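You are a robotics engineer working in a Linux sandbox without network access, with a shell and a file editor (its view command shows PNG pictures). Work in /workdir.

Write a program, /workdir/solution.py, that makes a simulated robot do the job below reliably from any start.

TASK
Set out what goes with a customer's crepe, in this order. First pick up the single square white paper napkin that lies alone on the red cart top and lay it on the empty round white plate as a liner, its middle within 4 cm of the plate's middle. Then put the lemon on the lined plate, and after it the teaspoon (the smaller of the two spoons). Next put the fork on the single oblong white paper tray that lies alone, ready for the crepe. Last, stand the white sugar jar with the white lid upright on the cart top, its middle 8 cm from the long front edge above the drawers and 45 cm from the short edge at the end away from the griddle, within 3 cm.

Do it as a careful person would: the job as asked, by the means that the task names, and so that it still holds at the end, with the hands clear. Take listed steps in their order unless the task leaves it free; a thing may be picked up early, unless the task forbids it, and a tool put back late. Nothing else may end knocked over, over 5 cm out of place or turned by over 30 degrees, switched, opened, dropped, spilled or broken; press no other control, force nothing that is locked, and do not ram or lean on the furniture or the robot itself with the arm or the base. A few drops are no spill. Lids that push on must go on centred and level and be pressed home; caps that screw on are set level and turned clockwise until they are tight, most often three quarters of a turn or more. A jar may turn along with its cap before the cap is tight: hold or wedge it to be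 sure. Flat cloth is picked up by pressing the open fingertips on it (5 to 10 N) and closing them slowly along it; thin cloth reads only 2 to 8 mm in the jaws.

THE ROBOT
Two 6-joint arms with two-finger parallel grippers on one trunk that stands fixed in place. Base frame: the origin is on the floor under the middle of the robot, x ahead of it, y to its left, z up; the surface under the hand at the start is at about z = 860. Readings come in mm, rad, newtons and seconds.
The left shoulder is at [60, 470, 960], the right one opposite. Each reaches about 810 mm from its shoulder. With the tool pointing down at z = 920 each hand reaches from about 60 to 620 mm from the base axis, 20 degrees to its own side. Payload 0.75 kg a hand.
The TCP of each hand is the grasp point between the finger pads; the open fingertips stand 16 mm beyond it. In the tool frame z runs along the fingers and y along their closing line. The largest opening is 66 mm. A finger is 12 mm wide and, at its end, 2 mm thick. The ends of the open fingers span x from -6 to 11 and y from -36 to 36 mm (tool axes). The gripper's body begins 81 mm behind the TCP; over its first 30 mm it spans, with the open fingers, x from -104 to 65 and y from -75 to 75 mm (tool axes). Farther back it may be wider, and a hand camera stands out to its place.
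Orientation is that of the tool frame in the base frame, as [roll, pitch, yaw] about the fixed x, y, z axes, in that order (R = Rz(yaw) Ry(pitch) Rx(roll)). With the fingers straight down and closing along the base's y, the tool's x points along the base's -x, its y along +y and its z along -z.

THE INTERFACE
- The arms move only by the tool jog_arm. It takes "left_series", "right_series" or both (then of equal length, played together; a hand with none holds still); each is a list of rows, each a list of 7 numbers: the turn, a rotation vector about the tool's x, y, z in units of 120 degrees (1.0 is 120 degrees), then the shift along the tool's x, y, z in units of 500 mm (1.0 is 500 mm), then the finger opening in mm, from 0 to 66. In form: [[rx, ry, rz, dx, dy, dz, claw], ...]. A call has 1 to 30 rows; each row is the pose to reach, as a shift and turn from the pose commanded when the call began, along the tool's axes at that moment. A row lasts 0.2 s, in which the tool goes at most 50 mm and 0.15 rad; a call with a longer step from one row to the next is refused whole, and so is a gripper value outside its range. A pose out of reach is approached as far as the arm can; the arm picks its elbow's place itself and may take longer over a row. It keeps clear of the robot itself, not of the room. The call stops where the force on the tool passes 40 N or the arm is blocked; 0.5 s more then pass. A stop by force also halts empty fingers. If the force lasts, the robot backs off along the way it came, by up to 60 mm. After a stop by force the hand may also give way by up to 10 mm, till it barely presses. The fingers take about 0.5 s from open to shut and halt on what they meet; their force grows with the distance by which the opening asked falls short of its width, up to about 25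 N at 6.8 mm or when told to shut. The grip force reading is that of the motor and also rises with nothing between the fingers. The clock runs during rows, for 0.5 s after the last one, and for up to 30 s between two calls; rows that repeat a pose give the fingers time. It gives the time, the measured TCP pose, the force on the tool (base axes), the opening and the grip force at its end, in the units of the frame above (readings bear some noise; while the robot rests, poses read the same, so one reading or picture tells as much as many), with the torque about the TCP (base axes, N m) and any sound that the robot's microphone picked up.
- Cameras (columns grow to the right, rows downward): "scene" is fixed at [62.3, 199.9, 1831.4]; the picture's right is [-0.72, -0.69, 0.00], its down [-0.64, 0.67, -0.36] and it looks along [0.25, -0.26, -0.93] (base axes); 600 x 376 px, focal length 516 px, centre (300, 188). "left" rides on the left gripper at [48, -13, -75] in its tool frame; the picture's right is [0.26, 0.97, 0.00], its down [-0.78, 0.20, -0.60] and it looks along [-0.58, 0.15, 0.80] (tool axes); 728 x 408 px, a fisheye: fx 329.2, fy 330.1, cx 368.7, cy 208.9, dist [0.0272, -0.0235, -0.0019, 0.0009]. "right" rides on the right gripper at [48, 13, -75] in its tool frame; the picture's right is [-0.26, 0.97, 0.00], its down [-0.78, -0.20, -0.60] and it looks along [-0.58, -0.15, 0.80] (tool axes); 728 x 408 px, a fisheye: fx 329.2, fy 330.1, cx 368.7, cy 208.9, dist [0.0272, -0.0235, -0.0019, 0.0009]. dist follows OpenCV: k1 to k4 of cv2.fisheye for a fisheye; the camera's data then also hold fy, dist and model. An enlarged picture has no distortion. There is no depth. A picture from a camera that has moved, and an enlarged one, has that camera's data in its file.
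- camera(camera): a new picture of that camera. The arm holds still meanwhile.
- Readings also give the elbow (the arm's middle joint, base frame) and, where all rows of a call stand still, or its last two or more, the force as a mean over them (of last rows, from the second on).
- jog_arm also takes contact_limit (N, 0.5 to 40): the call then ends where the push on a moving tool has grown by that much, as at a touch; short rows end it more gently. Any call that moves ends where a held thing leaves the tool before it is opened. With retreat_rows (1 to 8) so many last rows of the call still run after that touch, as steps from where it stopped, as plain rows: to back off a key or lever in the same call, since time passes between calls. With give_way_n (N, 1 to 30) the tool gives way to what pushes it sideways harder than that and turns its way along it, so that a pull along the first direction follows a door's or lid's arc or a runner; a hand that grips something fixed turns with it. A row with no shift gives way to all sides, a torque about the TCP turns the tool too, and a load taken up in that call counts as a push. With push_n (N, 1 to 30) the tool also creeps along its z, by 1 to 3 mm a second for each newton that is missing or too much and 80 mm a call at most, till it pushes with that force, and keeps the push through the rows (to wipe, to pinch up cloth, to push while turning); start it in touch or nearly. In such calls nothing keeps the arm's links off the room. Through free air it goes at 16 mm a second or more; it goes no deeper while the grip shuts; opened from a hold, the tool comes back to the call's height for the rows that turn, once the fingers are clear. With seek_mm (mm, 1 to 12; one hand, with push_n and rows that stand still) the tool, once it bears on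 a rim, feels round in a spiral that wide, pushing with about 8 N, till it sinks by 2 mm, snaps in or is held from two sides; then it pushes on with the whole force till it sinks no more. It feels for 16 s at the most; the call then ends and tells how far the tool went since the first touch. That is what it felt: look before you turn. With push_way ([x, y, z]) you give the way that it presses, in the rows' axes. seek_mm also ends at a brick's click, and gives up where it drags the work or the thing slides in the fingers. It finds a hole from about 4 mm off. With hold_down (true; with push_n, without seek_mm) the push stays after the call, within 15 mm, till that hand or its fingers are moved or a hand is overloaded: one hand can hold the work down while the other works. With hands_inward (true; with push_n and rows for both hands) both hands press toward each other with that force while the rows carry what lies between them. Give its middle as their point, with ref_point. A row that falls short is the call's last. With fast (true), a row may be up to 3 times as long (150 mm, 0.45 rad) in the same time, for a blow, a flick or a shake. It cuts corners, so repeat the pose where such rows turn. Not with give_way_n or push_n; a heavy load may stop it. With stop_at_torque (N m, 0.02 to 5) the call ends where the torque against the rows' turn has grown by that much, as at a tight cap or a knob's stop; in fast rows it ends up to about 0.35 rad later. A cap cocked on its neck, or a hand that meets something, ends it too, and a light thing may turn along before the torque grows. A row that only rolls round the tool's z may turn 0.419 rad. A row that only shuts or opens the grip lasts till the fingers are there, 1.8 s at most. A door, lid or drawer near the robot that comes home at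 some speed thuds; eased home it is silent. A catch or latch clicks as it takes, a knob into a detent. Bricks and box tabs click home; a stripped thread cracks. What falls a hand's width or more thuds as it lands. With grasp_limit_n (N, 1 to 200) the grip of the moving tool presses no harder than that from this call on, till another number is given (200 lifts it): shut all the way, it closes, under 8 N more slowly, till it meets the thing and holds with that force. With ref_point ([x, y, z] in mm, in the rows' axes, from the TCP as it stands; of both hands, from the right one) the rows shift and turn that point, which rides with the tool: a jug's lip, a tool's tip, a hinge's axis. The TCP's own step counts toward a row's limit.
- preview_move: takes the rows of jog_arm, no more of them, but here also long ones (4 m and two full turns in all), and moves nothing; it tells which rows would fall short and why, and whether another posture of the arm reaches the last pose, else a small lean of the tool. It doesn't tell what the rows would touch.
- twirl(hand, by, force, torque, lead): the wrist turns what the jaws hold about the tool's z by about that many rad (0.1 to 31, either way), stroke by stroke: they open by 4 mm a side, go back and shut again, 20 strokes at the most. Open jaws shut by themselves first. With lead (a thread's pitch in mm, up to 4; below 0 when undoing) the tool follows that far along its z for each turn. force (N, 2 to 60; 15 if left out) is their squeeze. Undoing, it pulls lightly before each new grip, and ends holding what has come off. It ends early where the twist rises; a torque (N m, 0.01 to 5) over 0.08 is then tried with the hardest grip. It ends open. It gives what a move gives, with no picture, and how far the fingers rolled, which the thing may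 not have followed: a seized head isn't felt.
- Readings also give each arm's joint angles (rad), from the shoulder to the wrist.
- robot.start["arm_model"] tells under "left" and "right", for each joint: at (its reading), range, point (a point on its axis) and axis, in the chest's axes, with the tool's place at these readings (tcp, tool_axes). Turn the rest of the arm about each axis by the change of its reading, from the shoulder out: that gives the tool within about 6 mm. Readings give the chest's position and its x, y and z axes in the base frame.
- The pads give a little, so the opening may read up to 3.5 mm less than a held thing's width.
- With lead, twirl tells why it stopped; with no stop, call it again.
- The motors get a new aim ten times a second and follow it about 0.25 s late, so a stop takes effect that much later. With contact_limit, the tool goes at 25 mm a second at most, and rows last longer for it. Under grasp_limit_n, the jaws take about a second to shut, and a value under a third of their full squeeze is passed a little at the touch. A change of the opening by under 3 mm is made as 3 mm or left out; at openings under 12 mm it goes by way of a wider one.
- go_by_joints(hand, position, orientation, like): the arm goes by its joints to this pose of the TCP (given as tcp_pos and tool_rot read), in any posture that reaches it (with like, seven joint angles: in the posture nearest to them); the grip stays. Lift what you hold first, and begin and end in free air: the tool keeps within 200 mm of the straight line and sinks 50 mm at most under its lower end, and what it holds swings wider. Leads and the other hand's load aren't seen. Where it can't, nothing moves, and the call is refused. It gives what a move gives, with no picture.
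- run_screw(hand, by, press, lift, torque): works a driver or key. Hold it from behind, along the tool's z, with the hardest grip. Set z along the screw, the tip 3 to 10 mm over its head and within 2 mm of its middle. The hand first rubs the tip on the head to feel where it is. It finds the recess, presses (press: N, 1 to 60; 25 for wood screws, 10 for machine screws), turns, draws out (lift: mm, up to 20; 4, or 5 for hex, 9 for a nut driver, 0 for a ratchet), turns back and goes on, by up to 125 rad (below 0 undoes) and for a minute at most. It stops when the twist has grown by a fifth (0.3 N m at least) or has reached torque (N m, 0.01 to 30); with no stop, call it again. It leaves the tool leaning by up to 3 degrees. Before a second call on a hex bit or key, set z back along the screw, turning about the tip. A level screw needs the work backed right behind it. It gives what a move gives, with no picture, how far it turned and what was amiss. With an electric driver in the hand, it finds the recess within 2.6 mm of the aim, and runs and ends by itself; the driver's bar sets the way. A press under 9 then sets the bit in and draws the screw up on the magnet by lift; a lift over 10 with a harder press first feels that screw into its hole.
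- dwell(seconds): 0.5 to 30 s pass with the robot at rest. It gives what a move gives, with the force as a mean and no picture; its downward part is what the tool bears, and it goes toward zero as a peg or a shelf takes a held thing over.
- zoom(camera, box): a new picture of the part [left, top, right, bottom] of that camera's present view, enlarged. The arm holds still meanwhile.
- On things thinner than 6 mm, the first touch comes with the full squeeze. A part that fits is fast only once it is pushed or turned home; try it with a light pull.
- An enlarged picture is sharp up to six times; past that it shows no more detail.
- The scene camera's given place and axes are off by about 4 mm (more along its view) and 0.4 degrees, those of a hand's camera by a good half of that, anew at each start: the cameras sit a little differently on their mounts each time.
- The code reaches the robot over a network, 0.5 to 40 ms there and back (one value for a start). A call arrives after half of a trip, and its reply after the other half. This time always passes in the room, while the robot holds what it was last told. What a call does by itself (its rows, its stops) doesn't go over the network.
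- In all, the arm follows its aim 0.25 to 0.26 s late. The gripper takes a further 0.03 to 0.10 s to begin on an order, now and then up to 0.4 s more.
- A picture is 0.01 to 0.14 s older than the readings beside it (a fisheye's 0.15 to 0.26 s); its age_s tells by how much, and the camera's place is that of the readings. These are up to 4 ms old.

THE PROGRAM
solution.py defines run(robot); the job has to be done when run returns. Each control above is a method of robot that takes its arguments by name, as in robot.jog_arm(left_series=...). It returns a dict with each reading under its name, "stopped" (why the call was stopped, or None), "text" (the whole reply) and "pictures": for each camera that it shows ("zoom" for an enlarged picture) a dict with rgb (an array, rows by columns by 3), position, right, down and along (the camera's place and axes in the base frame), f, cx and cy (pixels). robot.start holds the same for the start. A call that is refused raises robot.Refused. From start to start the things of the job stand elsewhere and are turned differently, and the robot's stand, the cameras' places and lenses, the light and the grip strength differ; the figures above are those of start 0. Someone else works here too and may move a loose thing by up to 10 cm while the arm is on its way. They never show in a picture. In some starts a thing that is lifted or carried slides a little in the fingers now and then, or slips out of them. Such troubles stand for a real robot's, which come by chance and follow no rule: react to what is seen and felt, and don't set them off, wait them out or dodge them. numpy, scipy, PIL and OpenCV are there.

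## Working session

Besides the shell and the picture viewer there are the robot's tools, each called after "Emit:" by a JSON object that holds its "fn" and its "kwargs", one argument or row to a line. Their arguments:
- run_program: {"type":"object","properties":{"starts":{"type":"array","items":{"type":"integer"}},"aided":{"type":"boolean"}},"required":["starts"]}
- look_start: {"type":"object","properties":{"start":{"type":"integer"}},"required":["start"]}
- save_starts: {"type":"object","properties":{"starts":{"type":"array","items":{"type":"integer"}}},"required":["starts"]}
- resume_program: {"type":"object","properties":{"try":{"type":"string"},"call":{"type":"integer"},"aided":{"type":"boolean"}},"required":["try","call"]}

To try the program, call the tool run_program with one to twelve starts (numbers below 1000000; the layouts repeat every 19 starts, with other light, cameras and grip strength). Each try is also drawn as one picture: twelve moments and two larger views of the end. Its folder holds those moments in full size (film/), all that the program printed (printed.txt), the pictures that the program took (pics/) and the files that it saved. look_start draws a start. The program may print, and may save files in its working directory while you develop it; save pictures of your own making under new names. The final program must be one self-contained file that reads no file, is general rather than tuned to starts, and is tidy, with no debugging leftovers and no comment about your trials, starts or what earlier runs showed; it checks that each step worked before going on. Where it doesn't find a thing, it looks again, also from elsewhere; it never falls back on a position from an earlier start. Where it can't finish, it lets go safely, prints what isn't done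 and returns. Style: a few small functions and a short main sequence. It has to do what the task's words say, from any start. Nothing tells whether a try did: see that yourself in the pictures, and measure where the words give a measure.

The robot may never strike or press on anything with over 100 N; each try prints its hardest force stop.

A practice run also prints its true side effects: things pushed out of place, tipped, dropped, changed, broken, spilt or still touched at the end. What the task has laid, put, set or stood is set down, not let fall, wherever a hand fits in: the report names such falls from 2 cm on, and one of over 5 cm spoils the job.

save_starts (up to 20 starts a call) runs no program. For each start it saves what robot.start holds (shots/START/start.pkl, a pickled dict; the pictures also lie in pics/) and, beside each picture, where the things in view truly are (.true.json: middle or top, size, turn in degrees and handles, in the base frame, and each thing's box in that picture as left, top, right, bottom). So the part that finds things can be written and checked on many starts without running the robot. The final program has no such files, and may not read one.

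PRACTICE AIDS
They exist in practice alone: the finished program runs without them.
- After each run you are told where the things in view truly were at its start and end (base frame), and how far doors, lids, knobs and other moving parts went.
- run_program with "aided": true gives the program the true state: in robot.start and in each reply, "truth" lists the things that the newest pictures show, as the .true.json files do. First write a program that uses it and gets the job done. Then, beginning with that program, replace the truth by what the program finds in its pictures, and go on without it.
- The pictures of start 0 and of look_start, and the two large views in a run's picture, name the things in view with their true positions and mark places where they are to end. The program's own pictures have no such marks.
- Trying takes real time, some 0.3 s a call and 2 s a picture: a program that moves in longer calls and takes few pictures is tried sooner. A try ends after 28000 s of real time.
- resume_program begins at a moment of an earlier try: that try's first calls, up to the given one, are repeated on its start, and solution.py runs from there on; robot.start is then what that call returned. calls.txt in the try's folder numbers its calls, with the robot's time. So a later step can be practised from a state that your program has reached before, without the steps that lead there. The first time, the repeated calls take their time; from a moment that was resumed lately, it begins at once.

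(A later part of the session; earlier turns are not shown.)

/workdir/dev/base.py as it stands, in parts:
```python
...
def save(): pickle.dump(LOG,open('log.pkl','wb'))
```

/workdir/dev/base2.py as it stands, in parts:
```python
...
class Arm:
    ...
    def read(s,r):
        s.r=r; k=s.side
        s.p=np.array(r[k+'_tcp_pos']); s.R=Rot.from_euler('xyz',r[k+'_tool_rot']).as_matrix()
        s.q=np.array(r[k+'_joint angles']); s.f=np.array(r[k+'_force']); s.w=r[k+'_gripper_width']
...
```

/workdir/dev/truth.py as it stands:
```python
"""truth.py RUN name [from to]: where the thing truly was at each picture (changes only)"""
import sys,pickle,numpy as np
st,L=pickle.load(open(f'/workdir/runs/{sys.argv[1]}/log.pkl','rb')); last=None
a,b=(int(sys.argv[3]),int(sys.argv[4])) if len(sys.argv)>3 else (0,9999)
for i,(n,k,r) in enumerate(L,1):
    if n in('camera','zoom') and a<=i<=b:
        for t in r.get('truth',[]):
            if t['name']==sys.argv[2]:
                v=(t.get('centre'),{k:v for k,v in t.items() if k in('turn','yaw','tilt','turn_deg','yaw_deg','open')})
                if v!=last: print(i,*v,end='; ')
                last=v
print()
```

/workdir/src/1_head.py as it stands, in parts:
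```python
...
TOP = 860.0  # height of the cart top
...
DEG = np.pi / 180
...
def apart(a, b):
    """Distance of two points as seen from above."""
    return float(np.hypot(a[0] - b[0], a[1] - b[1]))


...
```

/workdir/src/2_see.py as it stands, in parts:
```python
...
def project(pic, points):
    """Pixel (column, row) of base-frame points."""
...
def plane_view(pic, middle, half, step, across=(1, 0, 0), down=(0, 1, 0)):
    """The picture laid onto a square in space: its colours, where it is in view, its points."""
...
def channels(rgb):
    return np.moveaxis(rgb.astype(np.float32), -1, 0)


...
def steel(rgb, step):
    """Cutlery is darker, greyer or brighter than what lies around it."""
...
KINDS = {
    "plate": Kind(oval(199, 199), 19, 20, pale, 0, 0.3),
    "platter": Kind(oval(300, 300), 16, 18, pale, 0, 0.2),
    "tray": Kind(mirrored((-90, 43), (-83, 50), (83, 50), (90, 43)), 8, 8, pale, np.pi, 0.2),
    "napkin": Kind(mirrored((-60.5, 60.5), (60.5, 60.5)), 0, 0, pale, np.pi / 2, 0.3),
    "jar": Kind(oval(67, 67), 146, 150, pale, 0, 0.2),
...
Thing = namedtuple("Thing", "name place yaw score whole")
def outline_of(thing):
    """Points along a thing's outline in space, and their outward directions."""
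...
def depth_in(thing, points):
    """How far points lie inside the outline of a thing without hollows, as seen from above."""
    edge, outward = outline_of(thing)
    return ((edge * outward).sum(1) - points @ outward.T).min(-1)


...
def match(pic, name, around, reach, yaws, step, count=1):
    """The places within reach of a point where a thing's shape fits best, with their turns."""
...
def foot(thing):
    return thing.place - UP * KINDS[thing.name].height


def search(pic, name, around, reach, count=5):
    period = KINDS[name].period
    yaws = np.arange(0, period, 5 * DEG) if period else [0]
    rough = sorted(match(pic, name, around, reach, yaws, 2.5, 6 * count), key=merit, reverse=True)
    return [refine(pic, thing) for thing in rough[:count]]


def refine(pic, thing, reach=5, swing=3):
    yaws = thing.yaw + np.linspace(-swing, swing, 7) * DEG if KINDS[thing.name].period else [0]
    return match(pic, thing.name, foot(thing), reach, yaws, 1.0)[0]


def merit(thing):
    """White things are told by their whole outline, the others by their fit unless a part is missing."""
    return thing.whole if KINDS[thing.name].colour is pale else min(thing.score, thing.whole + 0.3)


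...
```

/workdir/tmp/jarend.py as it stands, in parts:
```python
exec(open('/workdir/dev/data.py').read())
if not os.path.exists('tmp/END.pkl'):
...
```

Emit:
{"fn": "run_program", "kwargs": {
  "starts": [212,213,217,218,219,220],
  "aided": true
}}

```text
start 212: the program ran to its end; ended at 300 s after 176 calls; force stops 0; side effects: paper tray tipped; paper tray was pushed out of place; teaspoon was let fall 4 cm into its place; picture: runs/026_start212/film.png
truly, at the start (base frame, mm): paper napkin middle [290.0, 330.0, 860.0], its own corners [[228.0, 388.0, 860.0], [232.0, 267.0, 860.0], [353.0, 272.0, 860.0], [348.0, 393.0, 860.0]], 100% lying open; side plate middle [480.0, 310.0, 870.0], turned -90.0 degrees; lemon middle [442.0, 84.0, 888.0], turned 93.0 degrees; teaspoon middle [601.0, 92.0, 867.0], turned -10.0 degrees; fork middle [370.0, 100.0, 871.0], turned -90.0 degrees; paper tray middle [270.0, 100.0, 864.0], turned 0.0 degrees; sugar jar middle [450.0, -50.0, 928.0], turned -90.0 degrees; cart front strip top [320.0, 590.0, 860.0], turned -90.0 degrees; white sugar lid middle [450.0, -50.0, 994.0], turned -90.0 degrees; crepe griddle plug middle [510.0, 593.0, 978.0], turned 180.0 degrees; crepe middle [620.0, -200.0, 866.0], its own corners [[534.0, -114.0, 866.0], [533.0, -287.0, 866.0], [707.0, -287.0, 866.0], [695.0, -99.0, 866.0]], 100% lying open; crepe platter middle [620.0, -200.0, 869.0], turned -90.0 degrees
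truly, at the end (base frame, mm): paper napkin middle [479.0, 309.0, 872.0], its own corners [[419.0, 363.0, 873.0], [424.0, 253.0, 877.0], [540.0, 268.0, 866.0], [538.0, 356.0, 881.0]], 85% lying open; side plate middle [480.0, 310.0, 870.0], turned -90.0 degrees; lemon middle [484.0, 336.0, 895.0], turned 171.0 degrees; teaspoon middle [480.0, 273.0, 876.0], turned -1.0 degrees; fork middle [240.0, 116.0, 879.0], turned -82.0 degrees; paper tray middle [242.0, 113.0, 864.0], turned -171.0 degrees; sugar jar middle [282.0, -114.0, 928.0], turned -87.0 degrees; cart front strip top [320.0, 590.0, 860.0], turned -90.0 degrees; white sugar lid middle [282.0, -114.0, 994.0], turned -87.0 degrees
FAULT teaspoon 0.99
injected
FAULT fork 0.49
injected
FAULT jar 0.88
regripped 59.7

start 213: the program ran to its end; ended at 645 s after 347 calls; force stops 0; side effects: none; picture: runs/026_start213/film.png
truly, at the start (base frame, mm): paper napkin middle [290.0, 330.0, 860.0], its own corners [[227.0, 388.0, 860.0], [232.0, 267.0, 860.0], [353.0, 272.0, 860.0], [348.0, 393.0, 860.0]], 100% lying open; side plate middle [480.0, 310.0, 870.0], turned -90.0 degrees; lemon middle [440.0, 50.0, 888.0], turned -85.0 degrees; teaspoon middle [538.0, 70.0, 867.0], turned -117.0 degrees; fork middle [370.0, 100.0, 871.0], turned -90.0 degrees; paper tray middle [270.0, 100.0, 864.0], turned 0.0 degrees; sugar jar middle [450.0, -50.0, 928.0], turned -90.0 degrees; cart front strip top [320.0, 590.0, 860.0], turned -90.0 degrees; white sugar lid middle [450.0, -50.0, 994.0], turned -90.0 degrees; crepe griddle plug middle [510.0, 593.0, 978.0], turned -180.0 degrees; crepe middle [620.0, -200.0, 866.0], its own corners [[534.0, -114.0, 866.0], [533.0, -287.0, 866.0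], [707.0, -287.0, 866.0], [695.0, -99.0, 866.0]], 100% lying open; crepe platter middle [620.0, -200.0, 869.0], turned -90.0 degrees; crepe griddle cord middle [511.0, 744.0, 875.0]; steel ladle tray middle [715.0, 347.0, 868.0], turned -89.0 degrees
truly, at the end (base frame, mm): paper napkin middle [304.0, 89.0, 868.0], its own corners [[347.0, 137.0, 867.0], [263.0, 117.0, 865.0], [304.0, 45.0, 875.0], [349.0, 44.0, 868.0]], 50% lying open; side plate middle [476.0, 313.0, 870.0], turned -81.0 degrees; lemon middle [483.0, 333.0, 894.0], turned -1.0 degrees; teaspoon middle [257.0, 103.0, 868.0], turned -104.0 degrees; fork middle [270.0, 95.0, 874.0], turned -82.0 degrees; paper tray middle [271.0, 100.0, 864.0], turned 0.0 degrees; sugar jar middle [275.0, -117.0, 928.0], turned -43.0 degrees; cart front strip top [320.0, 590.0, 860.0], turned -90.0 degrees; white sugar lid middle [275.0, -117.0, 994.0], turned -43.0 degrees
FAULT teaspoon 0.90
injected
the teaspoon is not where it was
the fork is not where it was
FAULT fork 0.13
injected
the fork is not where it was
the fork is not where it was
FAULT jar 0.54
regripped 59.2

start 217: the program ran to its end; ended at 346 s after 194 calls; force stops 0; side effects: none; picture: runs/026_start217/film.png
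truly, at the start (base frame, mm): paper napkin middle [290.0, 330.0, 860.0], its own corners [[227.0, 388.0, 860.0], [232.0, 267.0, 860.0], [353.0, 272.0, 860.0], [348.0, 393.0, 860.0]], 100% lying open; side plate middle [480.0, 310.0, 870.0], turned -90.0 degrees; lemon middle [437.0, 50.0, 888.0], turned 2.0 degrees; teaspoon middle [670.0, 107.0, 867.0], turned -177.0 degrees; fork middle [370.0, 100.0, 871.0], turned -90.0 degrees; paper tray middle [270.0, 100.0, 864.0], turned 0.0 degrees; sugar jar middle [450.0, -50.0, 928.0], turned -90.0 degrees; cart front strip top [320.0, 590.0, 860.0], turned -90.0 degrees; sponge middle [520.0, -440.0, 876.0]; coin middle [620.0, -420.0, 861.0], turned -10.0 degrees; coin middle [660.0, -470.0, 861.0], turned -50.0 degrees; coin middle [700.0, -430.0, 861.0], turned -90.0 degrees; crepe middle [620.0, -200.0, 866.0], its own corners [[534.0, -114.0, 866.0], [533.0, -287.0, 866.0], [707.0, -287.0, 866.0], [695.0, -99.0, 866.0]], 100% lying open; crepe platter middle [620.0, -200.0, 869.0], turned -90.0 degrees; white sugar lid middle [450.0, -50.0, 994.0], turned -90.0 degrees
truly, at the end (base frame, mm): paper napkin middle [481.0, 308.0, 872.0], its own corners [[424.0, 359.0, 871.0], [430.0, 256.0, 871.0], [535.0, 265.0, 866.0], [539.0, 348.0, 877.0]], 78% lying open; side plate middle [480.0, 310.0, 870.0], turned -90.0 degrees; lemon middle [479.0, 336.0, 895.0], turned 2.0 degrees; teaspoon middle [486.0, 275.0, 875.0], turned -174.0 degrees; fork middle [242.0, 108.0, 874.0], turned -96.0 degrees; paper tray middle [244.0, 107.0, 864.0], turned -8.0 degrees; sugar jar middle [288.0, -104.0, 928.0], turned -91.0 degrees; cart front strip top [320.0, 590.0, 860.0], turned -90.0 degrees; white sugar lid middle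 [288.0, -104.0, 994.0], turned -91.0 degrees
FAULT teaspoon 0.17
injected
FAULT fork 0.59
injected
FAULT jar 0.95
injected

start 218: the program ran to its end; ended at 430 s after 250 calls; force stops 0; side effects: paper tray tipped; paper tray was pushed out of place; picture: runs/026_start218/film.png
truly, at the start (base frame, mm): paper napkin middle [290.0, 280.0, 860.0], its own corners [[227.0, 338.0, 860.0], [232.0, 217.0, 860.0], [353.0, 222.0, 860.0], [348.0, 343.0, 860.0]], 100% lying open; side plate middle [480.0, 260.0, 870.0], turned -90.0 degrees; lemon middle [444.0, 10.0, 888.0], turned 102.0 degrees; teaspoon middle [607.0, 32.0, 867.0], turned 9.0 degrees; fork middle [370.0, 50.0, 871.0], turned -90.0 degrees; paper tray middle [270.0, 50.0, 864.0], turned 0.0 degrees; sugar jar middle [450.0, -100.0, 928.0], turned -90.0 degrees; cart front strip top [320.0, 540.0, 860.0], turned -90.0 degrees; white sugar lid middle [450.0, -100.0, 994.0], turned -90.0 degrees; oil dish middle [680.0, 540.0, 875.0], turned -90.0 degrees; steel ladle tray middle [715.0, 297.0, 868.0], turned -89.0 degrees; crepe griddle cord middle [511.0, 693.0, 875.0]; oiling pad middle [800.0, 540.0, 899.0], turned -90.0 degrees; crepe middle [620.0, -250.0, 866.0], its own corners [[534.0, -164.0, 866.0], [533.0, -337.0, 866.0], [707.0, -337.0, 866.0], [695.0, -149.0, 866.0]], 100% lying open; crepe platter middle [620.0, -250.0, 869.0], turned -90.0 degrees
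truly, at the end (base frame, mm): paper napkin middle [482.0, 262.0, 872.0], its own corners [[421.0, 311.0, 872.0], [430.0, 209.0, 866.0], [545.0, 220.0, 872.0], [540.0, 309.0, 882.0]], 83% lying open; side plate middle [480.0, 260.0, 870.0], turned -90.0 degrees; lemon middle [488.0, 286.0, 895.0], turned -177.0 degrees; teaspoon middle [470.0, 224.0, 876.0], turned -8.0 degrees; fork middle [230.0, 63.0, 879.0], turned -117.0 degrees; paper tray middle [233.0, 61.0, 864.0], turned 154.0 degrees; sugar jar middle [278.0, -150.0, 928.0], turned -67.0 degrees; cart front strip top [320.0, 540.0, 860.0], turned -90.0 degrees; white sugar lid middle [278.0, -150.0, 994.0], turned -67.0 degrees
FAULT teaspoon 0.13
injected
the teaspoon is not where it was
FAULT fork 0.50
injected
FAULT jar 0.74
regripped 58.5
the right hand was stopped: stopped in row 2 (right hand): the held thing left the tool; the commanded pose is now the measured one

start 219: the program ran to its end; ended at 499 s after 297 calls; force stops 0; side effects: none; picture: runs/026_start219/film.png
truly, at the start (base frame, mm): paper napkin middle [290.0, 230.0, 860.0], its own corners [[227.0, 288.0, 860.0], [232.0, 167.0, 860.0], [353.0, 172.0, 860.0], [348.0, 293.0, 860.0]], 100% lying open; side plate middle [480.0, 210.0, 870.0], turned -90.0 degrees; lemon middle [443.0, -58.0, 888.0], turned 165.0 degrees; teaspoon middle [608.0, -5.0, 867.0], turned -30.0 degrees; fork middle [370.0, 0.0, 871.0], turned -90.0 degrees; paper tray middle [270.0, 0.0, 864.0], turned 0.0 degrees; sugar jar middle [450.0, -150.0, 928.0], turned -90.0 degrees; cart front strip top [320.0, 490.0, 860.0], turned -90.0 degrees; white sugar lid middle [450.0, -150.0, 994.0], turned -90.0 degrees; crepe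 griddle plug middle [510.0, 493.0, 978.0], turned -180.0 degrees; cart locker drawer middle [451.0, -228.0, 737.0], slid to 0.0 (shut 0.0, open 475.0); steel ladle tray middle [715.0, 247.0, 868.0], turned -89.0 degrees; top cart chest drawer middle [452.0, 490.0, 743.0], slid to 0.0 (shut 0.0, open 475.0)
truly, at the end (base frame, mm): paper napkin middle [486.0, 196.0, 869.0], its own corners [[430.0, 250.0, 871.0], [428.0, 151.0, 871.0], [544.0, 145.0, 875.0], [544.0, 236.0, 869.0]], 82% lying open; side plate middle [482.0, 204.0, 870.0], turned -92.0 degrees; lemon middle [489.0, 217.0, 895.0], turned 164.0 degrees; teaspoon middle [495.0, 177.0, 875.0], turned 32.0 degrees; fork middle [221.0, -7.0, 874.0], turned -87.0 degrees; paper tray middle [220.0, -2.0, 864.0], turned 2.0 degrees; sugar jar middle [274.0, -199.0, 928.0], turned -71.0 degrees; cart front strip top [320.0, 490.0, 860.0], turned -90.0 degrees; white sugar lid middle [274.0, -199.0, 994.0], turned -71.0 degrees
truly, parts that move: cart locker drawer slides from 0 (shut) to 475 (open) mm: 0 at the start, 0 to 0 on the way, 0 at the end; top cart chest drawer slides from 0 (shut) to 475 (open) mm: 0 at the start, 0 to 0 on the way, 0 at the end; second cart chest drawer slides from 0 (shut) to 475 (open) mm: 0 at the start, 0 to 0 on the way, 0 at the end
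FAULT teaspoon 0.59
injected
the fingers do not hold the teaspoon
the fingers do not hold the teaspoon
the fork is not where it was
FAULT fork 0.40
injected
FAULT jar 0.78
injected

start 220: the program ran to its end; ended at 395 s after 228 calls; force stops 0; side effects: fork was let fall 4 cm into its place; picture: runs/026_start220/film.png
truly, at the start (base frame, mm): paper napkin middle [290.0, 280.0, 860.0], its own corners [[227.0, 338.0, 860.0], [232.0, 217.0, 860.0], [353.0, 222.0, 860.0], [348.0, 343.0, 860.0]], 100% lying open; side plate middle [480.0, 260.0, 870.0], turned -90.0 degrees; lemon middle [441.0, 38.0, 888.0], turned -115.0 degrees; teaspoon middle [553.0, 77.0, 867.0], turned 117.0 degrees; fork middle [370.0, 50.0, 871.0], turned -90.0 degrees; paper tray middle [270.0, 50.0, 864.0], turned 0.0 degrees; sugar jar middle [450.0, -100.0, 928.0], turned -90.0 degrees; cart front strip top [320.0, 540.0, 860.0], turned -90.0 degrees; white sugar lid middle [450.0, -100.0, 994.0], turned -90.0 degrees; crepe middle [620.0, -250.0, 866.0], its own corners [[534.0, -164.0, 866.0], [533.0, -337.0, 866.0], [707.0, -337.0, 866.0], [695.0, -149.0, 866.0]], 100% lying open; crepe platter middle [620.0, -250.0, 869.0], turned -90.0 degrees
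truly, at the end (base frame, mm): paper napkin middle [480.0, 260.0, 870.0], its own corners [[420.0, 305.0, 881.0], [425.0, 211.0, 871.0], [543.0, 216.0, 872.0], [530.0, 306.0, 866.0]], 82% lying open; side plate middle [480.0, 260.0, 870.0], turned -90.0 degrees; lemon middle [485.0, 281.0, 895.0], turned 171.0 degrees; teaspoon middle [465.0, 224.0, 876.0], turned 155.0 degrees; fork middle [289.0, 48.0, 874.0], turned -90.0 degrees; paper tray middle [270.0, 50.0, 864.0], turned 0.0 degrees; sugar jar middle [283.0, -157.0, 928.0], turned -99.0 degrees; cart front strip top [320.0, 540.0, 860.0], turned -90.0 degrees; white sugar lid middle [283.0, -157.0, 994.0], turned -99.0 degrees
the teaspoon is not where it was
FAULT teaspoon 0.63
injected
the teaspoon is not where it was
FAULT fork 0.82
injected
FAULT jar 0.38
injected
```

```bash
cd /workdir; for s in 212 217 218 219; do python dev/truth.py 026_start$s fork | sed "s/[{}':,]//g;s/\.0//g" | cut -c1-420; python dev/truth.py 026_start$s "paper tray"| sed "s/[{}':,]//g;s/\.0//g" | cut -c1-300; echo; done; grep -n -E "^(STEP|FAULT|TROUBLE|FOUND)" runs/026_start213/trace.txt | sed 's/np.float[0-9]*//g; s/array//; s/Thing(name=//' | cut -c1-150; python dev/truth.py 026_start213 teaspoon | sed "s/[{}':,]//g;s/\.0//g" | cut -c1-900
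```

```text
7 [370 100 871] yaw -90 tilt 0; 113 [323 100 871] yaw -92 tilt 0; 131 [253 114 916] yaw -81 tilt 1; 134 [241 115 894] yaw -81 tilt 1; 142 [240 116 879] yaw -82 tilt 0; 
7 [270 100 864] yaw 0 tilt 0; 113 [247 112 866] yaw -170 tilt 177; 131 [242 113 864] yaw -171 tilt 180; 

7 [370 100 871] yaw -90 tilt 0; 136 [314 97 871] yaw -92 tilt 0; 155 [247 105 918] yaw -96 tilt 1; 158 [243 105 897] yaw -96 tilt 1; 166 [242 108 874] yaw -96 tilt 3; 
7 [270 100 864] yaw 0 tilt 0; 136 [244 106 864] yaw -8 tilt 0; 166 [244 107 864] yaw -8 tilt 0; 

7 [370 50 871] yaw -90 tilt 0; 158 [317 46 871] yaw -96 tilt 0; 177 [234 61 916] yaw -117 tilt 1; 179 [230 63 896] yaw -117 tilt 1; 187 [230 63 879] yaw -117 tilt 0; 
7 [270 50 864] yaw 0 tilt 0; 158 [234 61 864] yaw 154 tilt 180; 177 [233 61 864] yaw 154 tilt 180; 

7 [370 0 871] yaw -90 tilt 0; 175 [350 93 892] yaw -91 tilt 20; 180 [354 100 871] yaw -95 tilt 0; 206 [324 55 871] yaw -93 tilt 0; 232 [221 -3 914] yaw -87 tilt 1; 234 [221 -6 896] yaw -87 tilt 1; 242 [221 -7 874] yaw -87 tilt 2; 
7 [270 0 864] yaw 0 tilt 0; 206 [220 -3 864] yaw 2 tilt 0; 242 [220 -2 864] yaw 2 tilt 0; 

12:FOUND 'napkin', place=([295., 325., 860.]), yaw=(0.03490658503988659), score=(0.69587666), whole=0.8109381198883057) off 190
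13:STEP napkin
49:FOUND 'napkin', place=([484., 335., 866.]), yaw=0.19739556394651794, score=1, whole=0) off 30
50:STEP napkin
85:FOUND 'napkin', place=([480., 299., 866.]), yaw=0.045423275026555, score=1, whole=0) off 7
86:FOUND 'lemon', place=([444.5,  43.6, 888. ]), yaw=(1.5795437234949872), score=(0.80396116), whole=0.9397081136703491) off 264
87:STEP lemon
131:FOUND 'lemon', place=([490. , 335.6, 894. ]), yaw=(3.090017923487308), score=(0.84447527), whole=0.9897435903549194) off 31
136:FOUND 'teaspoon', place=([541.5,  65.5, 868. ]), yaw=(4.241150082346221), score=(0.8365403), whole=0.9836277961730957) off 246
137:STEP teaspoon
157:FAULT teaspoon 0.90
161:TROUBLE injected
218:FOUND 'teaspoon', place=([375., 121., 868.]), yaw=(4.729842272904633), score=(0.44133493), whole=0.3146875202655792) off 214
219:STEP teaspoon
227:TROUBLE the teaspoon is not where it was
283:FOUND 'teaspoon', place=([375. , 120.5, 868. ]), yaw=(1.5707963267948966), score=(0.45074853), whole=0.519040048122406) off 214
284:STEP teaspoon
324:FOUND 'teaspoon', place=([468., 272., 874.]), yaw=(5.811946409141117), score=(0.50259715), whole=0.049588948488235474) off 37
329:FOUND 'fork', place=([483., 266., 881.]), yaw=(5.8468529941810035), score=(0.54914737), whole=0.3455210328102112) off 269
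330:STEP fork
342:TROUBLE the fork is not where it was
353:FOUND 'fork', place=([483., 266., 881.]), yaw=(5.8468529941810035), score=(0.54681253), whole=0.333138644695282) off 269
354:STEP fork
376:FAULT fork 0.13
380:TROUBLE injected
392:FOUND 'fork', place=([460.5, 266.5, 881. ]), yaw=(6.003932626860494), score=(0.48264208), whole=0.4506103992462158) off 253
393:STEP fork
408:TROUBLE the fork is not where it was
431:FOUND 'fork', place=([455.5, 271.5, 881. ]), yaw=(6.003932626860494), score=(0.48299563), whole=0.4414135217666626) off 252
432:STEP fork
440:TROUBLE the fork is not where it was
463:FOUND 'fork', place=([455. , 271.5, 881. ]), yaw=(6.003932626860494), score=(0.49467644), whole=0.46190929412841797) off 252
464:STEP fork
504:FOUND 'fork', place=([277.5,  92. , 877. ]), yaw=(4.852015320544236), score=(0.5044244), whole=0.5506554841995239) off 3
505:FOUND 'jar', place=([ 455. ,  -51.5, 1006. ]), yaw=0, score=(0.6951105), whole=0.7488698363304138) off 176
506:STEP jar
527:FAULT jar 0.54
552:FOUND 'jar', place=([ 280., -119., 1006.]), yaw=0, score=(0.6613194), whole=0.7150108814239502) off 18
7 [538 70 867] yaw -117 tilt 0; 107 [469 266 877] yaw -31 tilt 27; 201 [468 271 876] yaw -35 tilt 23; 242 [447 259 882] yaw -44 tilt 28; 254 [447 255 878] yaw -43 tilt 14; 259 [445 270 879] yaw -43 tilt 23; 300 [268 97 926] yaw -97 tilt 83; 303 [270 99 899] yaw -97 tilt 82; 311 [257 103 868] yaw -104 tilt 0; 
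```

```bash
cd /workdir; sed -n 157,218p runs/026_start213/trace.txt | grep -v jog | cut -c1-170 | head -40; cat dev/pics.py; python dev/pics.py 2 640 026_start213 108 201 && echo ok
```

```text
FAULT teaspoon 0.90
TROUBLE injected
107 camera {'camera': 'scene'} 
SURVEY plate 484,305,0 0.79; tray 275,95,91 0.64; jar 455,-52,0 0.75; lemon 490,336,177 0.84; teasp 471,264,333 0.43; fork 378,98,270 0.74; [ 206. -552.  860.]
108 zoom {'camera': 'scene', 'box': [286.4118454751057, 237.21661817784337, 467.70603147165923, 350.82764140235025]} 
   rivals dish tea 0.31 -0.13; tea 0.30 0.16;
109 zoom {'camera': 'scene', 'box': [183.24833358939247, 187.46271644547937, 361.68754657587704, 299.284623250343]} 
   rivals [375.  70. 860.] tea 0.54 0.27; tab 0.62 0.65; for 0.77 0.94;
110 zoom {'camera': 'scene', 'box': [204.76765269528946, 187.90369885704501, 383.59454233920883, 299.9685497005678]} 
   rivals [375. 120. 860.] tea 0.54 0.27; tab 0.61 0.66; for 0.77 0.94;
111 zoom {'camera': 'scene', 'box': [267.3472731787283, 231.2291318438432, 448.3136168409534, 344.63470720550424]} 
   rivals [471. 264. 860.] tea 0.42 0.26; tab 0.31 0.13; for 0.31 0.15;
112 zoom {'camera': 'scene', 'box': [153.39847167637947, 191.19189587706347, 331.0207454389549, 302.5018541016108]} 
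   rivals [385.   1. 860.] tea 0.55 0.27; tab 0.40 0.00; for 0.52 0.00;
113 zoom {'camera': 'scene', 'box': [218.20061661210417, 188.65759974120107, 397.0906384783704, 300.76201344406127]} 
   rivals [376. 151. 860.] tea 0.50 0.29; tab 0.61 0.64; for 0.78 0.95;
114 zoom {'camera': 'scene', 'box': [194.95582713964723, 188.71466240334388, 373.7732376548869, 300.77357299289406]} 
   rivals [377.5  97.5 860. ] tea 0.55 0.27; tab 0.62 0.66; for 0.78 0.95;
115 zoom {'camera': 'scene', 'box': [195.24978264385425, 187.897758209902, 373.98242202156894, 299.9035455532699]} 
   rivals [375.5  98.  860. ] tea 0.54 0.26; tab 0.62 0.66; for 0.77 0.92;
116 zoom {'camera': 'scene', 'box': [326.5817040298515, 125.45817427676815, 491.05911695765724, 228.53068637819308]} 
   rivals [200. 395. 860.] tea 0.52 0.00; tab 0.40 0.00; for 0.45 0.00;
117 zoom {'camera': 'scene', 'box': [183.44049112871002, 121.62313092819227, 352.20261369446575, 227.38072773606586]} 
   rivals [202.5  50.  860. ] tea 0.52 0.00; tab 0.44 0.00; for 0.46 0.00;
118 zoom {'camera': 'scene', 'box': [207.34883690043313, 188.17115828654156, 386.21487713636606, 300.2605435010595]} 
   rivals [375.5 126.  860. ] tea 0.54 0.25; tab 0.61 0.64; for 0.76 0.91;
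119 zoom {'camera': 'scene', 'box': [185.28220843140627, 188.52677255652654, 363.890112576138, 300.4543924872251]} 
   rivals [377.5  75.  860. ] tea 0.55 0.28; tab 0.62 0.67; for 0.78 0.94;
120 zoom {'camera': 'scene', 'box': [184.21036657865292, 188.5076165801135, 362.7895230772609, 300.4172213192412]} 
   rivals [377.5  72.5 860. ] tea 0.55 0.27; tab 0.61 0.67; for 0.77 0.94;
121 zoom {'camera': 'scene', 'box': [144.29758963267778, 186.79861387280897, 320.8830349792863, 297.458826290017]} 
   rivals [374.5 -22.  860. ] tea 0.36 0.00; tab 0.25 0.06; for 0.40 0.00;
122 zoom {'camera': 'scene', 'box': [238.5672390305922, 189.47878050170146, 417.18846048849446, 301.41474594865355]} 
   rivals [376.5 197.5 860. ] tea 0.50 0.26; tab 0.33 0.00; for 0.53 0.00;
123 zoom {'camera': 'scene', 'box': [302.7363886626877, 124.69599139113674, 469.064357151976, 228.9281849777574]} 
   rivals [201. 339. 860.] tea 0.51 0.00; tab 0.46 0.00; for 0.44 -0.04;
125 camera {'camera': 'left'} 
AROUND plate 484,305,0 0.94; fork 374,95,270 0.64;
130 camera {'camera': 'left'} 
AROUND jar 458,-61,0 0.43;
"""pics.py RUN cols width calls... : montage of pictures of those calls"""
import sys,pickle,numpy as np
from PIL import Image,ImageDraw
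ims=[]; cols=int(sys.argv[1]); w=int(sys.argv[2]); L=None
for a in sys.argv[3:]:
    if not a.isdigit(): L=pickle.load(open(f'/workdir/runs/{a}/log.pkl','rb'))[1]; run=a; continue
    n,k,r=L[int(a)-1]; (c,p),=r['pictures'].items(); i=Image.fromarray(p['rgb'])
    if c in('left','right'): i=i.rotate(180)
    i=i.resize((w,round(i.height*w/i.width)),Image.LANCZOS); ImageDraw.Draw(i).text((3,3),f'{run} {a}',fill=(0,255,0)); ims.append(i)
h=max(i.height for i in ims); M=Image.new('RGB',(w*cols,h*((len(ims)+cols-1)//cols)))
for k,i in enumerate(ims): M.paste(i,((k%cols)*w,(k//cols)*h))
M.save('/workdir/tmp/a.png')
ok
```

View /workdir/tmp/a.png

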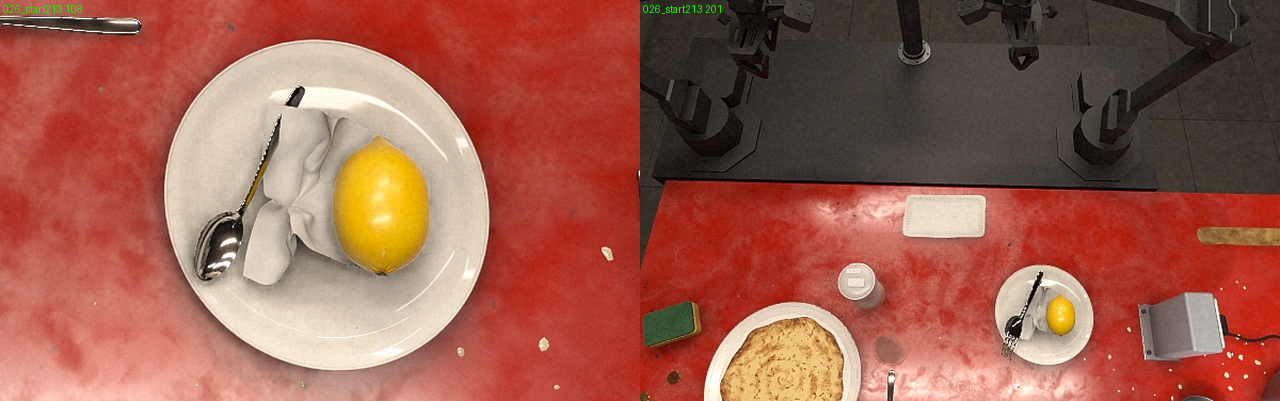

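```bash
cd /workdir; cat > tmp/dish.py <<'E'
exec(open('/workdir/dev/data.py').read())
Z=[]
for run in sorted(glob.glob('/workdir/runs/02[1-9]_*')+glob.glob('/workdir/runs/03*')):
    if not os.path.exists(f'{run}/log.pkl') or '022_' in run: continue
    L=pickle.load(open(f'{run}/log.pkl','rb'))[1]; last=0; step='napkin'
    for l in open(run+'/trace.txt'):
        w=l.split()
        if w and w[0].isdigit(): last=int(w[0])
        if 'rivals dish' in l and len(w)>2:
            name={'tea':'teaspoon','for':'fork'}[w[2]]; r=L[last-1][2]; T={t['name']:t for t in r['truth']}
            sc=[x[2] for x in L[:last] if x[0]=='camera' and x[1]['camera']=='scene'][-1]; T={**{t['name']:t for t in sc['truth']},**T}
            dish=T['side plate' if name=='teaspoon' else 'paper tray']; t=T.get(name)
            on=t is not None and apart(t['centre'],dish['centre'])<(85 if name=='teaspoon' else 40)
            Z.append((run[14:],last,name,on,r['pictures']['zoom'],dish,t))
pickle.dump(Z,open('tmp/Z.pkl','wb')); print(len(Z))
E
python tmp/dish.py; cat > tmp/dish2.py <<'E'
exec(open('/workdir/dev/data.py').read()); cv2.setNumThreads(1)
Z=pickle.load(open('tmp/Z.pkl','rb'))
def one(i):
    run,call,name,on,pic,dish,t=Z[i]; place=np.array([*dish['centre'][:2],TOP+(6 if name=='teaspoon' else 2)])
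    F=search(pic,name,place,70 if name=='teaspoon' else 35,2); b=max(F,key=merit)
    return run,call,name,on,merit(b),b.score,b.whole,apart(b.place,t['centre']) if t else -1
with Pool(2) as P: R=P.map(one,range(len(Z)))
for name in('teaspoon','fork'):
    for on in(True,False):
        S=sorted([r for r in R if r[2]==name and r[3]==on],key=lambda r:r[4],reverse=not on)
        print(name,on,len(S),' '.join(f'{r[0][:3]}_{r[0][9:]}@{r[1]}:{r[4]:.2f}/{r[5]:.2f}/{r[7]:.0f}' for r in S[:7]))
E
python tmp/dish2.py; cat > tmp/v.py <<'E'
exec(open('/workdir/dev/data.py').read())
from PIL import Image
Z=pickle.load(open('tmp/Z.pkl','rb'))
z=[z for z in Z if z[0]=='026_start213' and z[1]==108][0]
rgb,iv,pts=plane_view(z[4],np.array([480,300,874.]),120,1.0); s=steel(rgb,1.0)
t=Thing('teaspoon',np.array([*z[6]['centre'][:2],874.]),z[6]['yaw']*DEG,1,1); print(refine(z[4],t,10,9))
rgb=rgb.copy()
for p in outline_of(t)[0]: rgb[int(p[1]-300+120),int(p[0]-480+120)]=(0,255,0)
Image.fromarray(np.hstack([rgb,np.repeat((s*255).astype(np.uint8)[...,None],3,2)])).resize((964,482),Image.NEAREST).save('tmp/a.png')
E
python tmp/v.py
```

```text
176
teaspoon True 38 026_213@202:0.35/0.50/1 024_211@87:0.38/0.38/6 024_202@88:0.40/0.40/5 024_208@90:0.42/0.42/5 021_115@114:0.42/0.42/4 026_213@146:0.43/0.43/5 026_213@108:0.43/0.43/4
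teaspoon False 51 025_213@102:0.29/0.29/250 026_220@108:0.29/0.29/82 026_220@119:0.29/0.29/82 026_213@84:0.27/0.27/280 021_166@62:0.26/0.26/131 025_217@73:0.25/0.25/247 026_217@56:0.24/0.24/281
fork True 36 026_213@312:0.50/0.50/8 026_220@174:0.52/0.52/11 024_206@118:0.55/0.55/8 021_18@134:0.56/0.56/6 024_208@121:0.58/0.58/1 025_212@136:0.59/0.59/6 023_104@121:0.59/0.59/3
fork False 51 026_218@159:0.32/0.32/116 025_216@116:0.18/0.18/111 026_218@133:0.18/0.18/127 026_219@181:0.16/0.16/119 026_219@207:0.16/0.16/130 026_217@137:0.15/0.15/98 025_216@95:0.15/0.15/114
Thing(name='teaspoon', place=array([472., 263., 874.]), yaw=np.float64(-0.48869219055841223), score=np.float32(0.42933354), whole=0.30239996314048767)
```

View /workdir/tmp/a.png

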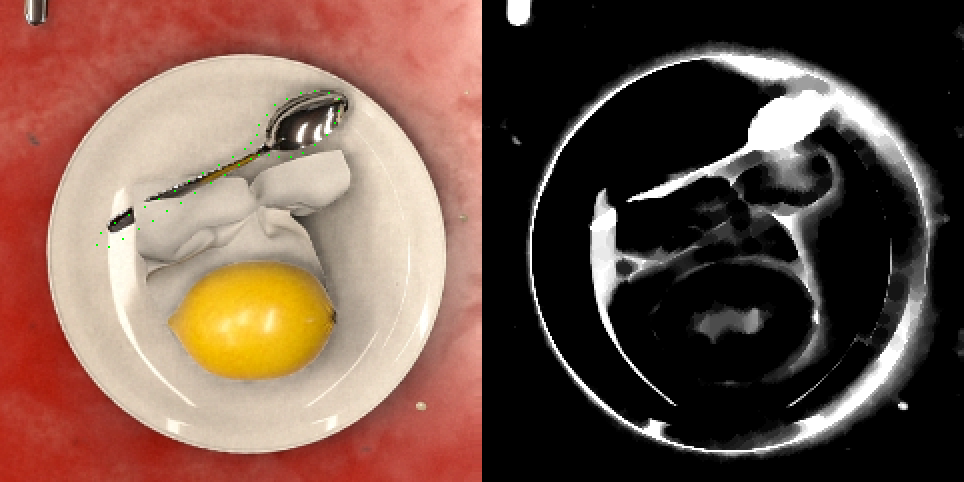

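```bash
cd /workdir; cat > tmp/dish3.py <<'E'
exec(open('/workdir/dev/data.py').read()); cv2.setNumThreads(1)
Z=pickle.load(open('tmp/Z.pkl','rb'))
def only_dish(pic,dish,inset):
    mask=np.zeros(pic['rgb'].shape[:2],np.uint8); points,outward=outline_of(dish)
    cv2.fillPoly(mask,[project(pic,points-inset*outward).astype(np.int32)],1)
    return dict(pic,rgb=np.where(mask[...,None],pic['rgb'],np.median(pic['rgb'][mask>0],0)).astype(np.uint8))
def mk(a,b):
    def dark(rgb,step):
        r=channels(rgb)[0]
        disc = cv2.getStructuringElement(cv2.MORPH_ELLIPSE, (int(3.5 / step) * 2 + 1,) * 2)
        return cv2.morphologyEx(np.clip((1-r/np.median(r)-a)/b,0,1),cv2.MORPH_CLOSE,disc)
    return dark
def srch(pic,name,around,reach,step,count):
    yaws=np.arange(0,2*np.pi,5*DEG)
    rough=sorted(match(pic,name,around,reach,yaws,step,6*count),key=merit,reverse=True)
    return [refine(pic,t) for t in rough[:count]]
def one(a):
    i,(cue,step)=a
    run,call,name,on,pic,dish,t=Z[i]; rng=np.random.default_rng(i); place=np.array([*(dish['centre'][:2]+rng.normal(0,3,2)),TOP+(6 if name=='teaspoon' else 2)])
    dn='plate' if name=='teaspoon' else 'tray'
    d=Thing(dn,np.array([*place[:2],TOP+KINDS[dn].height]),(dish['yaw']+90)*DEG,1,1)
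    KINDS[name]=KINDS[name]._replace(colour=mk(*cue) if cue else steel)
    F=srch(only_dish(pic,d,7),name,place,70 if name=='teaspoon' else 35,step,2); b=max(F,key=merit)
    return run,call,name,on,merit(b),b.score,b.whole,apart(b.place,t['centre']) if t else -1
for v in eval(sys.argv[1]):
    with Pool(2) as P: R=P.map(one,[(i,v) for i in range(len(Z))])
    print(v)
    for name in('teaspoon','fork'):
        for on in(True,False):
            S=sorted([r for r in R if r[2]==name and r[3]==on],key=lambda r:r[4],reverse=not on)
            print(' ',name,on,' '.join(f'{r[0][:3]}_{r[0][9:]}@{r[1]}:{r[4]:.2f}/{r[7]:.0f}' for r in S[:5]),'maxerr %.0f'%max(r[7] for r in S) if on else '')
E
python tmp/dish3.py "[(None,2.5),((0.25,0.2),2.5),((0.35,0.15),2.5),((0.3,0.15),1.5)]"
```

```text
(None, 2.5)
  teaspoon True 024_211@87:0.38/5 024_202@88:0.38/4 024_208@90:0.43/4 021_18@104:0.45/4 024_210@92:0.45/5 maxerr 12
  teaspoon False 026_220@119:0.31/82 026_220@108:0.30/83 025_213@102:0.28/250 026_213@84:0.25/300 026_217@56:0.25/280 
  fork True 021_115@143:0.30/25 021_30@125:0.30/12 021_37@117:0.30/4 023_115@145:0.30/1 024_205@120:0.30/8 maxerr 25
  fork False 026_217@137:0.30/114 021_30@95:0.16/60 024_203@95:0.10/70 024_208@91:0.08/65 026_220@148:0.03/77 
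((0.25, 0.2), 2.5)
  teaspoon True 024_202@88:0.36/6 024_211@87:0.38/6 026_212@84:0.45/5 021_115@114:0.46/3 024_208@90:0.46/4 maxerr 12
  teaspoon False 026_220@108:0.30/83 026_220@119:0.30/82 025_212@76:0.26/251 021_166@62:0.25/194 025_217@73:0.24/219 
  fork True 021_103@148:0.30/3 021_115@143:0.30/25 021_30@125:0.30/12 021_37@117:0.30/8 023_111@181:0.30/6 maxerr 25
  fork False 026_217@137:0.30/114 021_30@95:0.13/63 024_203@95:0.11/70 024_208@91:0.07/65 026_220@148:0.03/77 
((0.35, 0.15), 2.5)
  teaspoon True 024_211@87:0.29/7 024_202@88:0.32/6 026_212@84:0.38/6 024_208@90:0.38/5 023_104@88:0.40/3 maxerr 12
  teaspoon False 026_220@119:0.27/83 026_220@108:0.27/85 025_217@73:0.22/267 026_217@81:0.21/223 026_217@56:0.20/282 
  fork True 021_103@148:0.30/3 021_30@125:0.30/12 021_37@117:0.30/10 023_111@181:0.30/5 023_115@145:0.30/2 maxerr 33
  fork False 026_217@137:0.30/113 024_203@95:0.19/58 024_208@91:0.07/65 021_30@95:0.05/62 021_103@116:0.02/84 
((0.3, 0.15), 1.5)
  teaspoon True 024_211@87:0.34/7 024_202@88:0.35/6 026_212@84:0.42/6 024_208@90:0.42/5 021_115@114:0.43/4 maxerr 12
  teaspoon False 026_220@119:0.30/83 026_220@108:0.30/84 025_212@76:0.25/251 021_166@62:0.25/194 025_217@73:0.24/219 
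  fork True 021_115@143:0.30/0 021_30@125:0.30/12 023_111@181:0.30/6 023_115@145:0.30/1 024_201@123:0.30/3 maxerr 32
  fork False 026_217@137:0.30/113 024_203@95:0.11/70 021_30@95:0.10/63 024_208@91:0.08/66 026_220@148:0.02/78 
```

```bash
cd /workdir; python dev/pics.py 3 430 024_start211 87 024_start202 88 024_start208 90 026_start220 108 025_start213 102 025_start212 76
```

```text
(no output)
```

View /workdir/tmp/a.png

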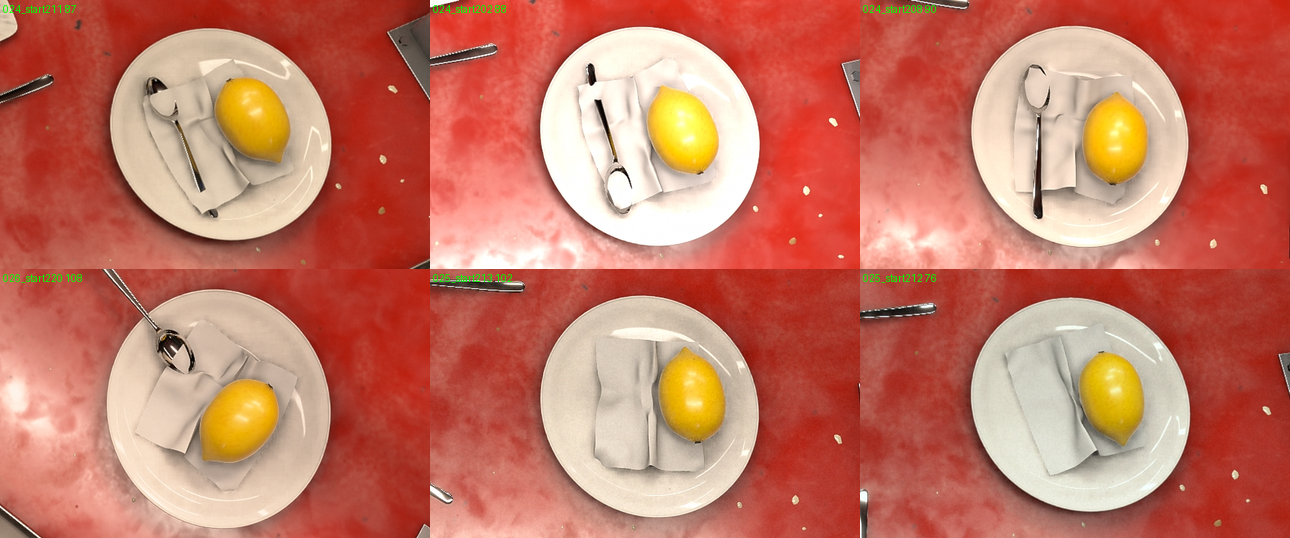

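```bash
cd /workdir; cat > tmp/dish4.py <<'E'
exec(open('/workdir/dev/data.py').read()); cv2.setNumThreads(1)
Z=pickle.load(open('tmp/Z.pkl','rb'))
for thr in (0.3,0.4,0.5):
    R=[]
    for run,call,name,on,pic,dish,t in Z:
        dn='plate' if name=='teaspoon' else 'tray'
        d=Thing(dn,np.array([*dish['centre'][:2],TOP+KINDS[dn].height]),(dish['yaw']+90)*DEG,1,1)
        rgb,iv,pts=plane_view(pic,d.place,100,1.0); inside=depth_in(d,pts)>10; r=channels(rgb)[0]
        R.append((run,call,name,on,(inside&(r<thr*np.median(r[inside]))).sum()))
    for name in('teaspoon','fork'):
        for on in(True,False):
            S=sorted([r for r in R if r[2]==name and r[3]==on],key=lambda r:r[4],reverse=not on)
            print(thr,name,on,' '.join(f'{r[0][:3]}_{r[0][9:]}@{r[1]}:{r[4]}' for r in S[:6]))
E
python tmp/dish4.py
```

```text
0.3 teaspoon True 024_207@103:152 023_104@88:165 024_211@87:191 026_212@84:272 026_217@110:274 024_202@88:279
0.3 teaspoon False 026_220@119:296 026_220@108:290 024_203@64:20 026_212@58:10 021_166@62:9 024_206@58:8
0.3 fork True 026_219@243:521 026_220@174:559 023_104@121:563 024_206@118:573 024_208@121:628 021_18@134:630
0.3 fork False 021_103@95:0 021_103@116:0 021_115@115:0 021_166@98:0 021_18@105:0 021_30@95:0
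0.4 teaspoon True 023_104@88:234 024_207@103:244 024_211@87:273 024_202@88:333 026_212@84:340 024_208@90:414
0.4 teaspoon False 026_220@108:372 026_220@119:371 025_217@73:128 021_166@62:123 024_203@64:121 026_217@56:69
0.4 fork True 026_219@243:636 024_206@118:686 023_104@121:691 026_220@174:704 023_100@118:801 024_208@121:842
0.4 fork False 024_203@95:25 021_103@95:0 021_103@116:0 021_115@115:0 021_166@98:0 021_18@105:0
0.5 teaspoon True 023_104@88:313 024_207@103:398 024_202@88:416 024_211@87:493 024_208@90:501 026_212@84:515
0.5 teaspoon False 026_220@108:460 025_217@73:457 026_220@119:457 021_166@62:322 024_203@64:319 026_217@56:314
0.5 fork True 026_219@243:863 023_104@121:893 024_206@118:905 026_220@174:974 023_100@118:1023 024_200@120:1053
0.5 fork False 024_203@95:39 026_220@148:9 021_30@95:1 021_103@95:0 021_103@116:0 021_115@115:0
```

```bash
cd /workdir; cat > tmp/dish5.py <<'E'
exec(open('/workdir/dev/data.py').read()); cv2.setNumThreads(1)
Z=pickle.load(open('tmp/Z.pkl','rb'))
def black(rgb,step):
    r=channels(rgb)[0]
    disc = cv2.getStructuringElement(cv2.MORPH_ELLIPSE, (int(3.5 / step) * 2 + 1,) * 2)
    return cv2.morphologyEx(np.clip((0.5-r/np.median(r))/0.2,0,1),cv2.MORPH_CLOSE,disc)
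C={'steel':steel,'black':black,'mean':lambda a,b:(steel(a,b)+black(a,b))/2}
def one(a):
    i,cue,seed=a
    run,call,name,on,pic,dish,t=Z[i]; rng=np.random.default_rng(i+1000*seed); place=np.array([*(dish['centre'][:2]+rng.normal(0,3,2)),TOP+(6 if name=='teaspoon' else 2)])
    KINDS[name]=KINDS[name]._replace(colour=C[cue])
    F=search(pic,name,place,99 if name=='teaspoon' else 50,5); b=max(F,key=merit)
    ok=lambda f:apart(f.place,t['centre'])<16 and abs(np.sin(f.yaw-t['yaw']*DEG))<0.2
    return run,call,name,max([merit(f) for f in F if ok(f)]+[0]),max([merit(f) for f in F if not ok(f)]+[0])
I=[i for i,z in enumerate(Z) if z[3] or (z[0],z[1])==('026_start220',108)]
for cue in C:
    with Pool(2) as P: R=P.map(one,[(i,cue,s) for i in I for s in range(2)])
    for name in('teaspoon','fork'):
        S=sorted([r for r in R if r[2]==name],key=lambda r:r[3]-r[4])
        print(cue,name,' '.join(f'{r[0][:3]}_{r[0][9:]}@{r[1]}:{r[3]:.2f}/{r[4]:.2f}' for r in S[:7]))
E
time python tmp/dish5.py
```

```text
steel teaspoon 026_213@108:0.00/0.30 024_210@92:0.44/0.44 024_210@92:0.45/0.44 026_220@108:0.30/0.29 024_208@90:0.42/0.40 026_220@108:0.31/0.28 024_211@87:0.38/0.34
steel fork 026_220@174:0.52/0.38 026_220@174:0.53/0.38 024_206@118:0.55/0.36 026_213@312:0.51/0.28 024_206@118:0.54/0.30 026_213@312:0.50/0.26 024_211@118:0.59/0.34
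black teaspoon 026_220@108:0.00/0.20 026_220@108:0.00/0.19 026_213@202:0.30/0.48 026_213@202:0.30/0.48 024_208@90:0.25/0.26 024_205@88:0.31/0.31 026_212@84:0.21/0.20
black fork 025_217@133:0.31/0.32 026_218@188:0.32/0.30 024_206@118:0.24/0.20 026_218@188:0.32/0.28 024_206@118:0.26/0.17 023_104@121:0.31/0.18 026_219@243:0.30/0.18
mean teaspoon 026_213@202:0.30/0.44 026_213@202:0.30/0.44 024_210@92:0.36/0.35 024_210@92:0.37/0.35 024_208@90:0.35/0.32 024_208@90:0.35/0.32 026_220@108:0.28/0.23
mean fork 024_206@118:0.42/0.26 024_206@118:0.42/0.25 021_18@134:0.47/0.30 021_18@134:0.47/0.30 026_213@312:0.44/0.27 024_208@121:0.47/0.29 024_208@121:0.47/0.29
real	2m14.960s
user	3m49.019s
sys	0m34.725s
```

```bash
cd /workdir; cat > tmp/dish6.py <<'E'
exec(open('/workdir/dev/data.py').read()); cv2.setNumThreads(1)
Z=pickle.load(open('tmp/Z.pkl','rb'))
def on_dish(pic, name, dish, step):
    rgb, _, points = plane_view(pic, dish.place, 100, 1)
    r, inside = channels(rgb)[0], depth_in(dish, points) > 10
    black = points[inside & (r < 0.3 * np.median(r[inside]))]
    if len(black) < 70: return []
    middle = np.array([*black.mean(0)[:2], foot(dish)[2]+4])
    rough = match(pic, name, middle, 50, np.arange(0, 360, 4) * DEG, step, 4)
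    return [refine(pic,t) for t in rough]
def one(a):
    i,step,seed=a
    run,call,name,on,pic,dish,t=Z[i]; rng=np.random.default_rng(i+1000*seed); place=dish['centre'][:2]+rng.normal(0,3,2)
    dn='plate' if name=='teaspoon' else 'tray'
    d=Thing(dn,np.array([*place[:2],TOP+KINDS[dn].height]),(dish['yaw']+90)*DEG,1,1)
    F=on_dish(pic,name,d,step); b=max(F,key=lambda f:f.score)
    done=depth_in(d, 0.25 * b.place + 0.75 * outline_of(b)[0]).min()
    return run,call,name,b.score,apart(b.place,t['centre']),abs(np.sin(b.yaw-t['yaw']*DEG)),done
I=[i for i,z in enumerate(Z) if z[3] or (z[0],z[1])==('026_start220',108)]
for step in (1.5,):
    with Pool(2) as P: R=P.map(one,[(i,step,s) for i in I for s in range(2)])
    for name in('teaspoon','fork'):
      for key in (lambda r:-r[4],lambda r:r[6]):
        S=sorted([r for r in R if r[2]==name],key=key)
        print(step,name,' '.join(f'{r[0][:3]}_{r[0][9:]}@{r[1]}:{r[3]:.2f}/e{r[4]:.0f}/{r[5]:.1f}/d{r[6]:.0f}' for r in S[:7]))
E
time python tmp/dish6.py
```

```text
1.5 teaspoon 021_103@94:0.51/e13/0.1/d35 021_103@94:0.51/e13/0.1/d34 024_203@94:0.68/e12/0.0/d28 024_203@94:0.68/e12/0.0/d32 025_217@102:0.67/e11/0.0/d19 025_217@102:0.67/e11/0.0/d14 023_100@88:0.55/e11/0.0/d29
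1.5 teaspoon 026_220@108:0.56/e11/0.0/d-69 026_220@108:0.56/e10/0.0/d-67 025_217@102:0.67/e11/0.0/d14 026_213@108:0.43/e4/0.1/d17 025_217@102:0.67/e11/0.0/d19 026_213@108:0.44/e4/0.1/d20 026_213@146:0.43/e5/0.1/d20
1.5 fork 025_217@133:0.66/e13/0.0/d6 026_217@167:0.66/e13/0.0/d11 021_30@125:0.68/e12/0.0/d13 026_217@167:0.65/e12/0.0/d13 025_217@133:0.66/e12/0.0/d9 021_30@125:0.68/e11/0.0/d14 024_209@120:0.67/e11/0.0/d14
1.5 fork 026_212@143:0.60/e8/0.0/d2 024_204@123:0.63/e10/0.0/d2 026_220@174:0.53/e10/0.0/d4 026_220@174:0.53/e10/0.0/d5 021_166@135:0.63/e4/0.0/d5 021_37@117:0.71/e9/0.0/d5 025_217@133:0.66/e13/0.0/d6
real	1m7.282s
user	2m7.565s
sys	0m1.958s
```

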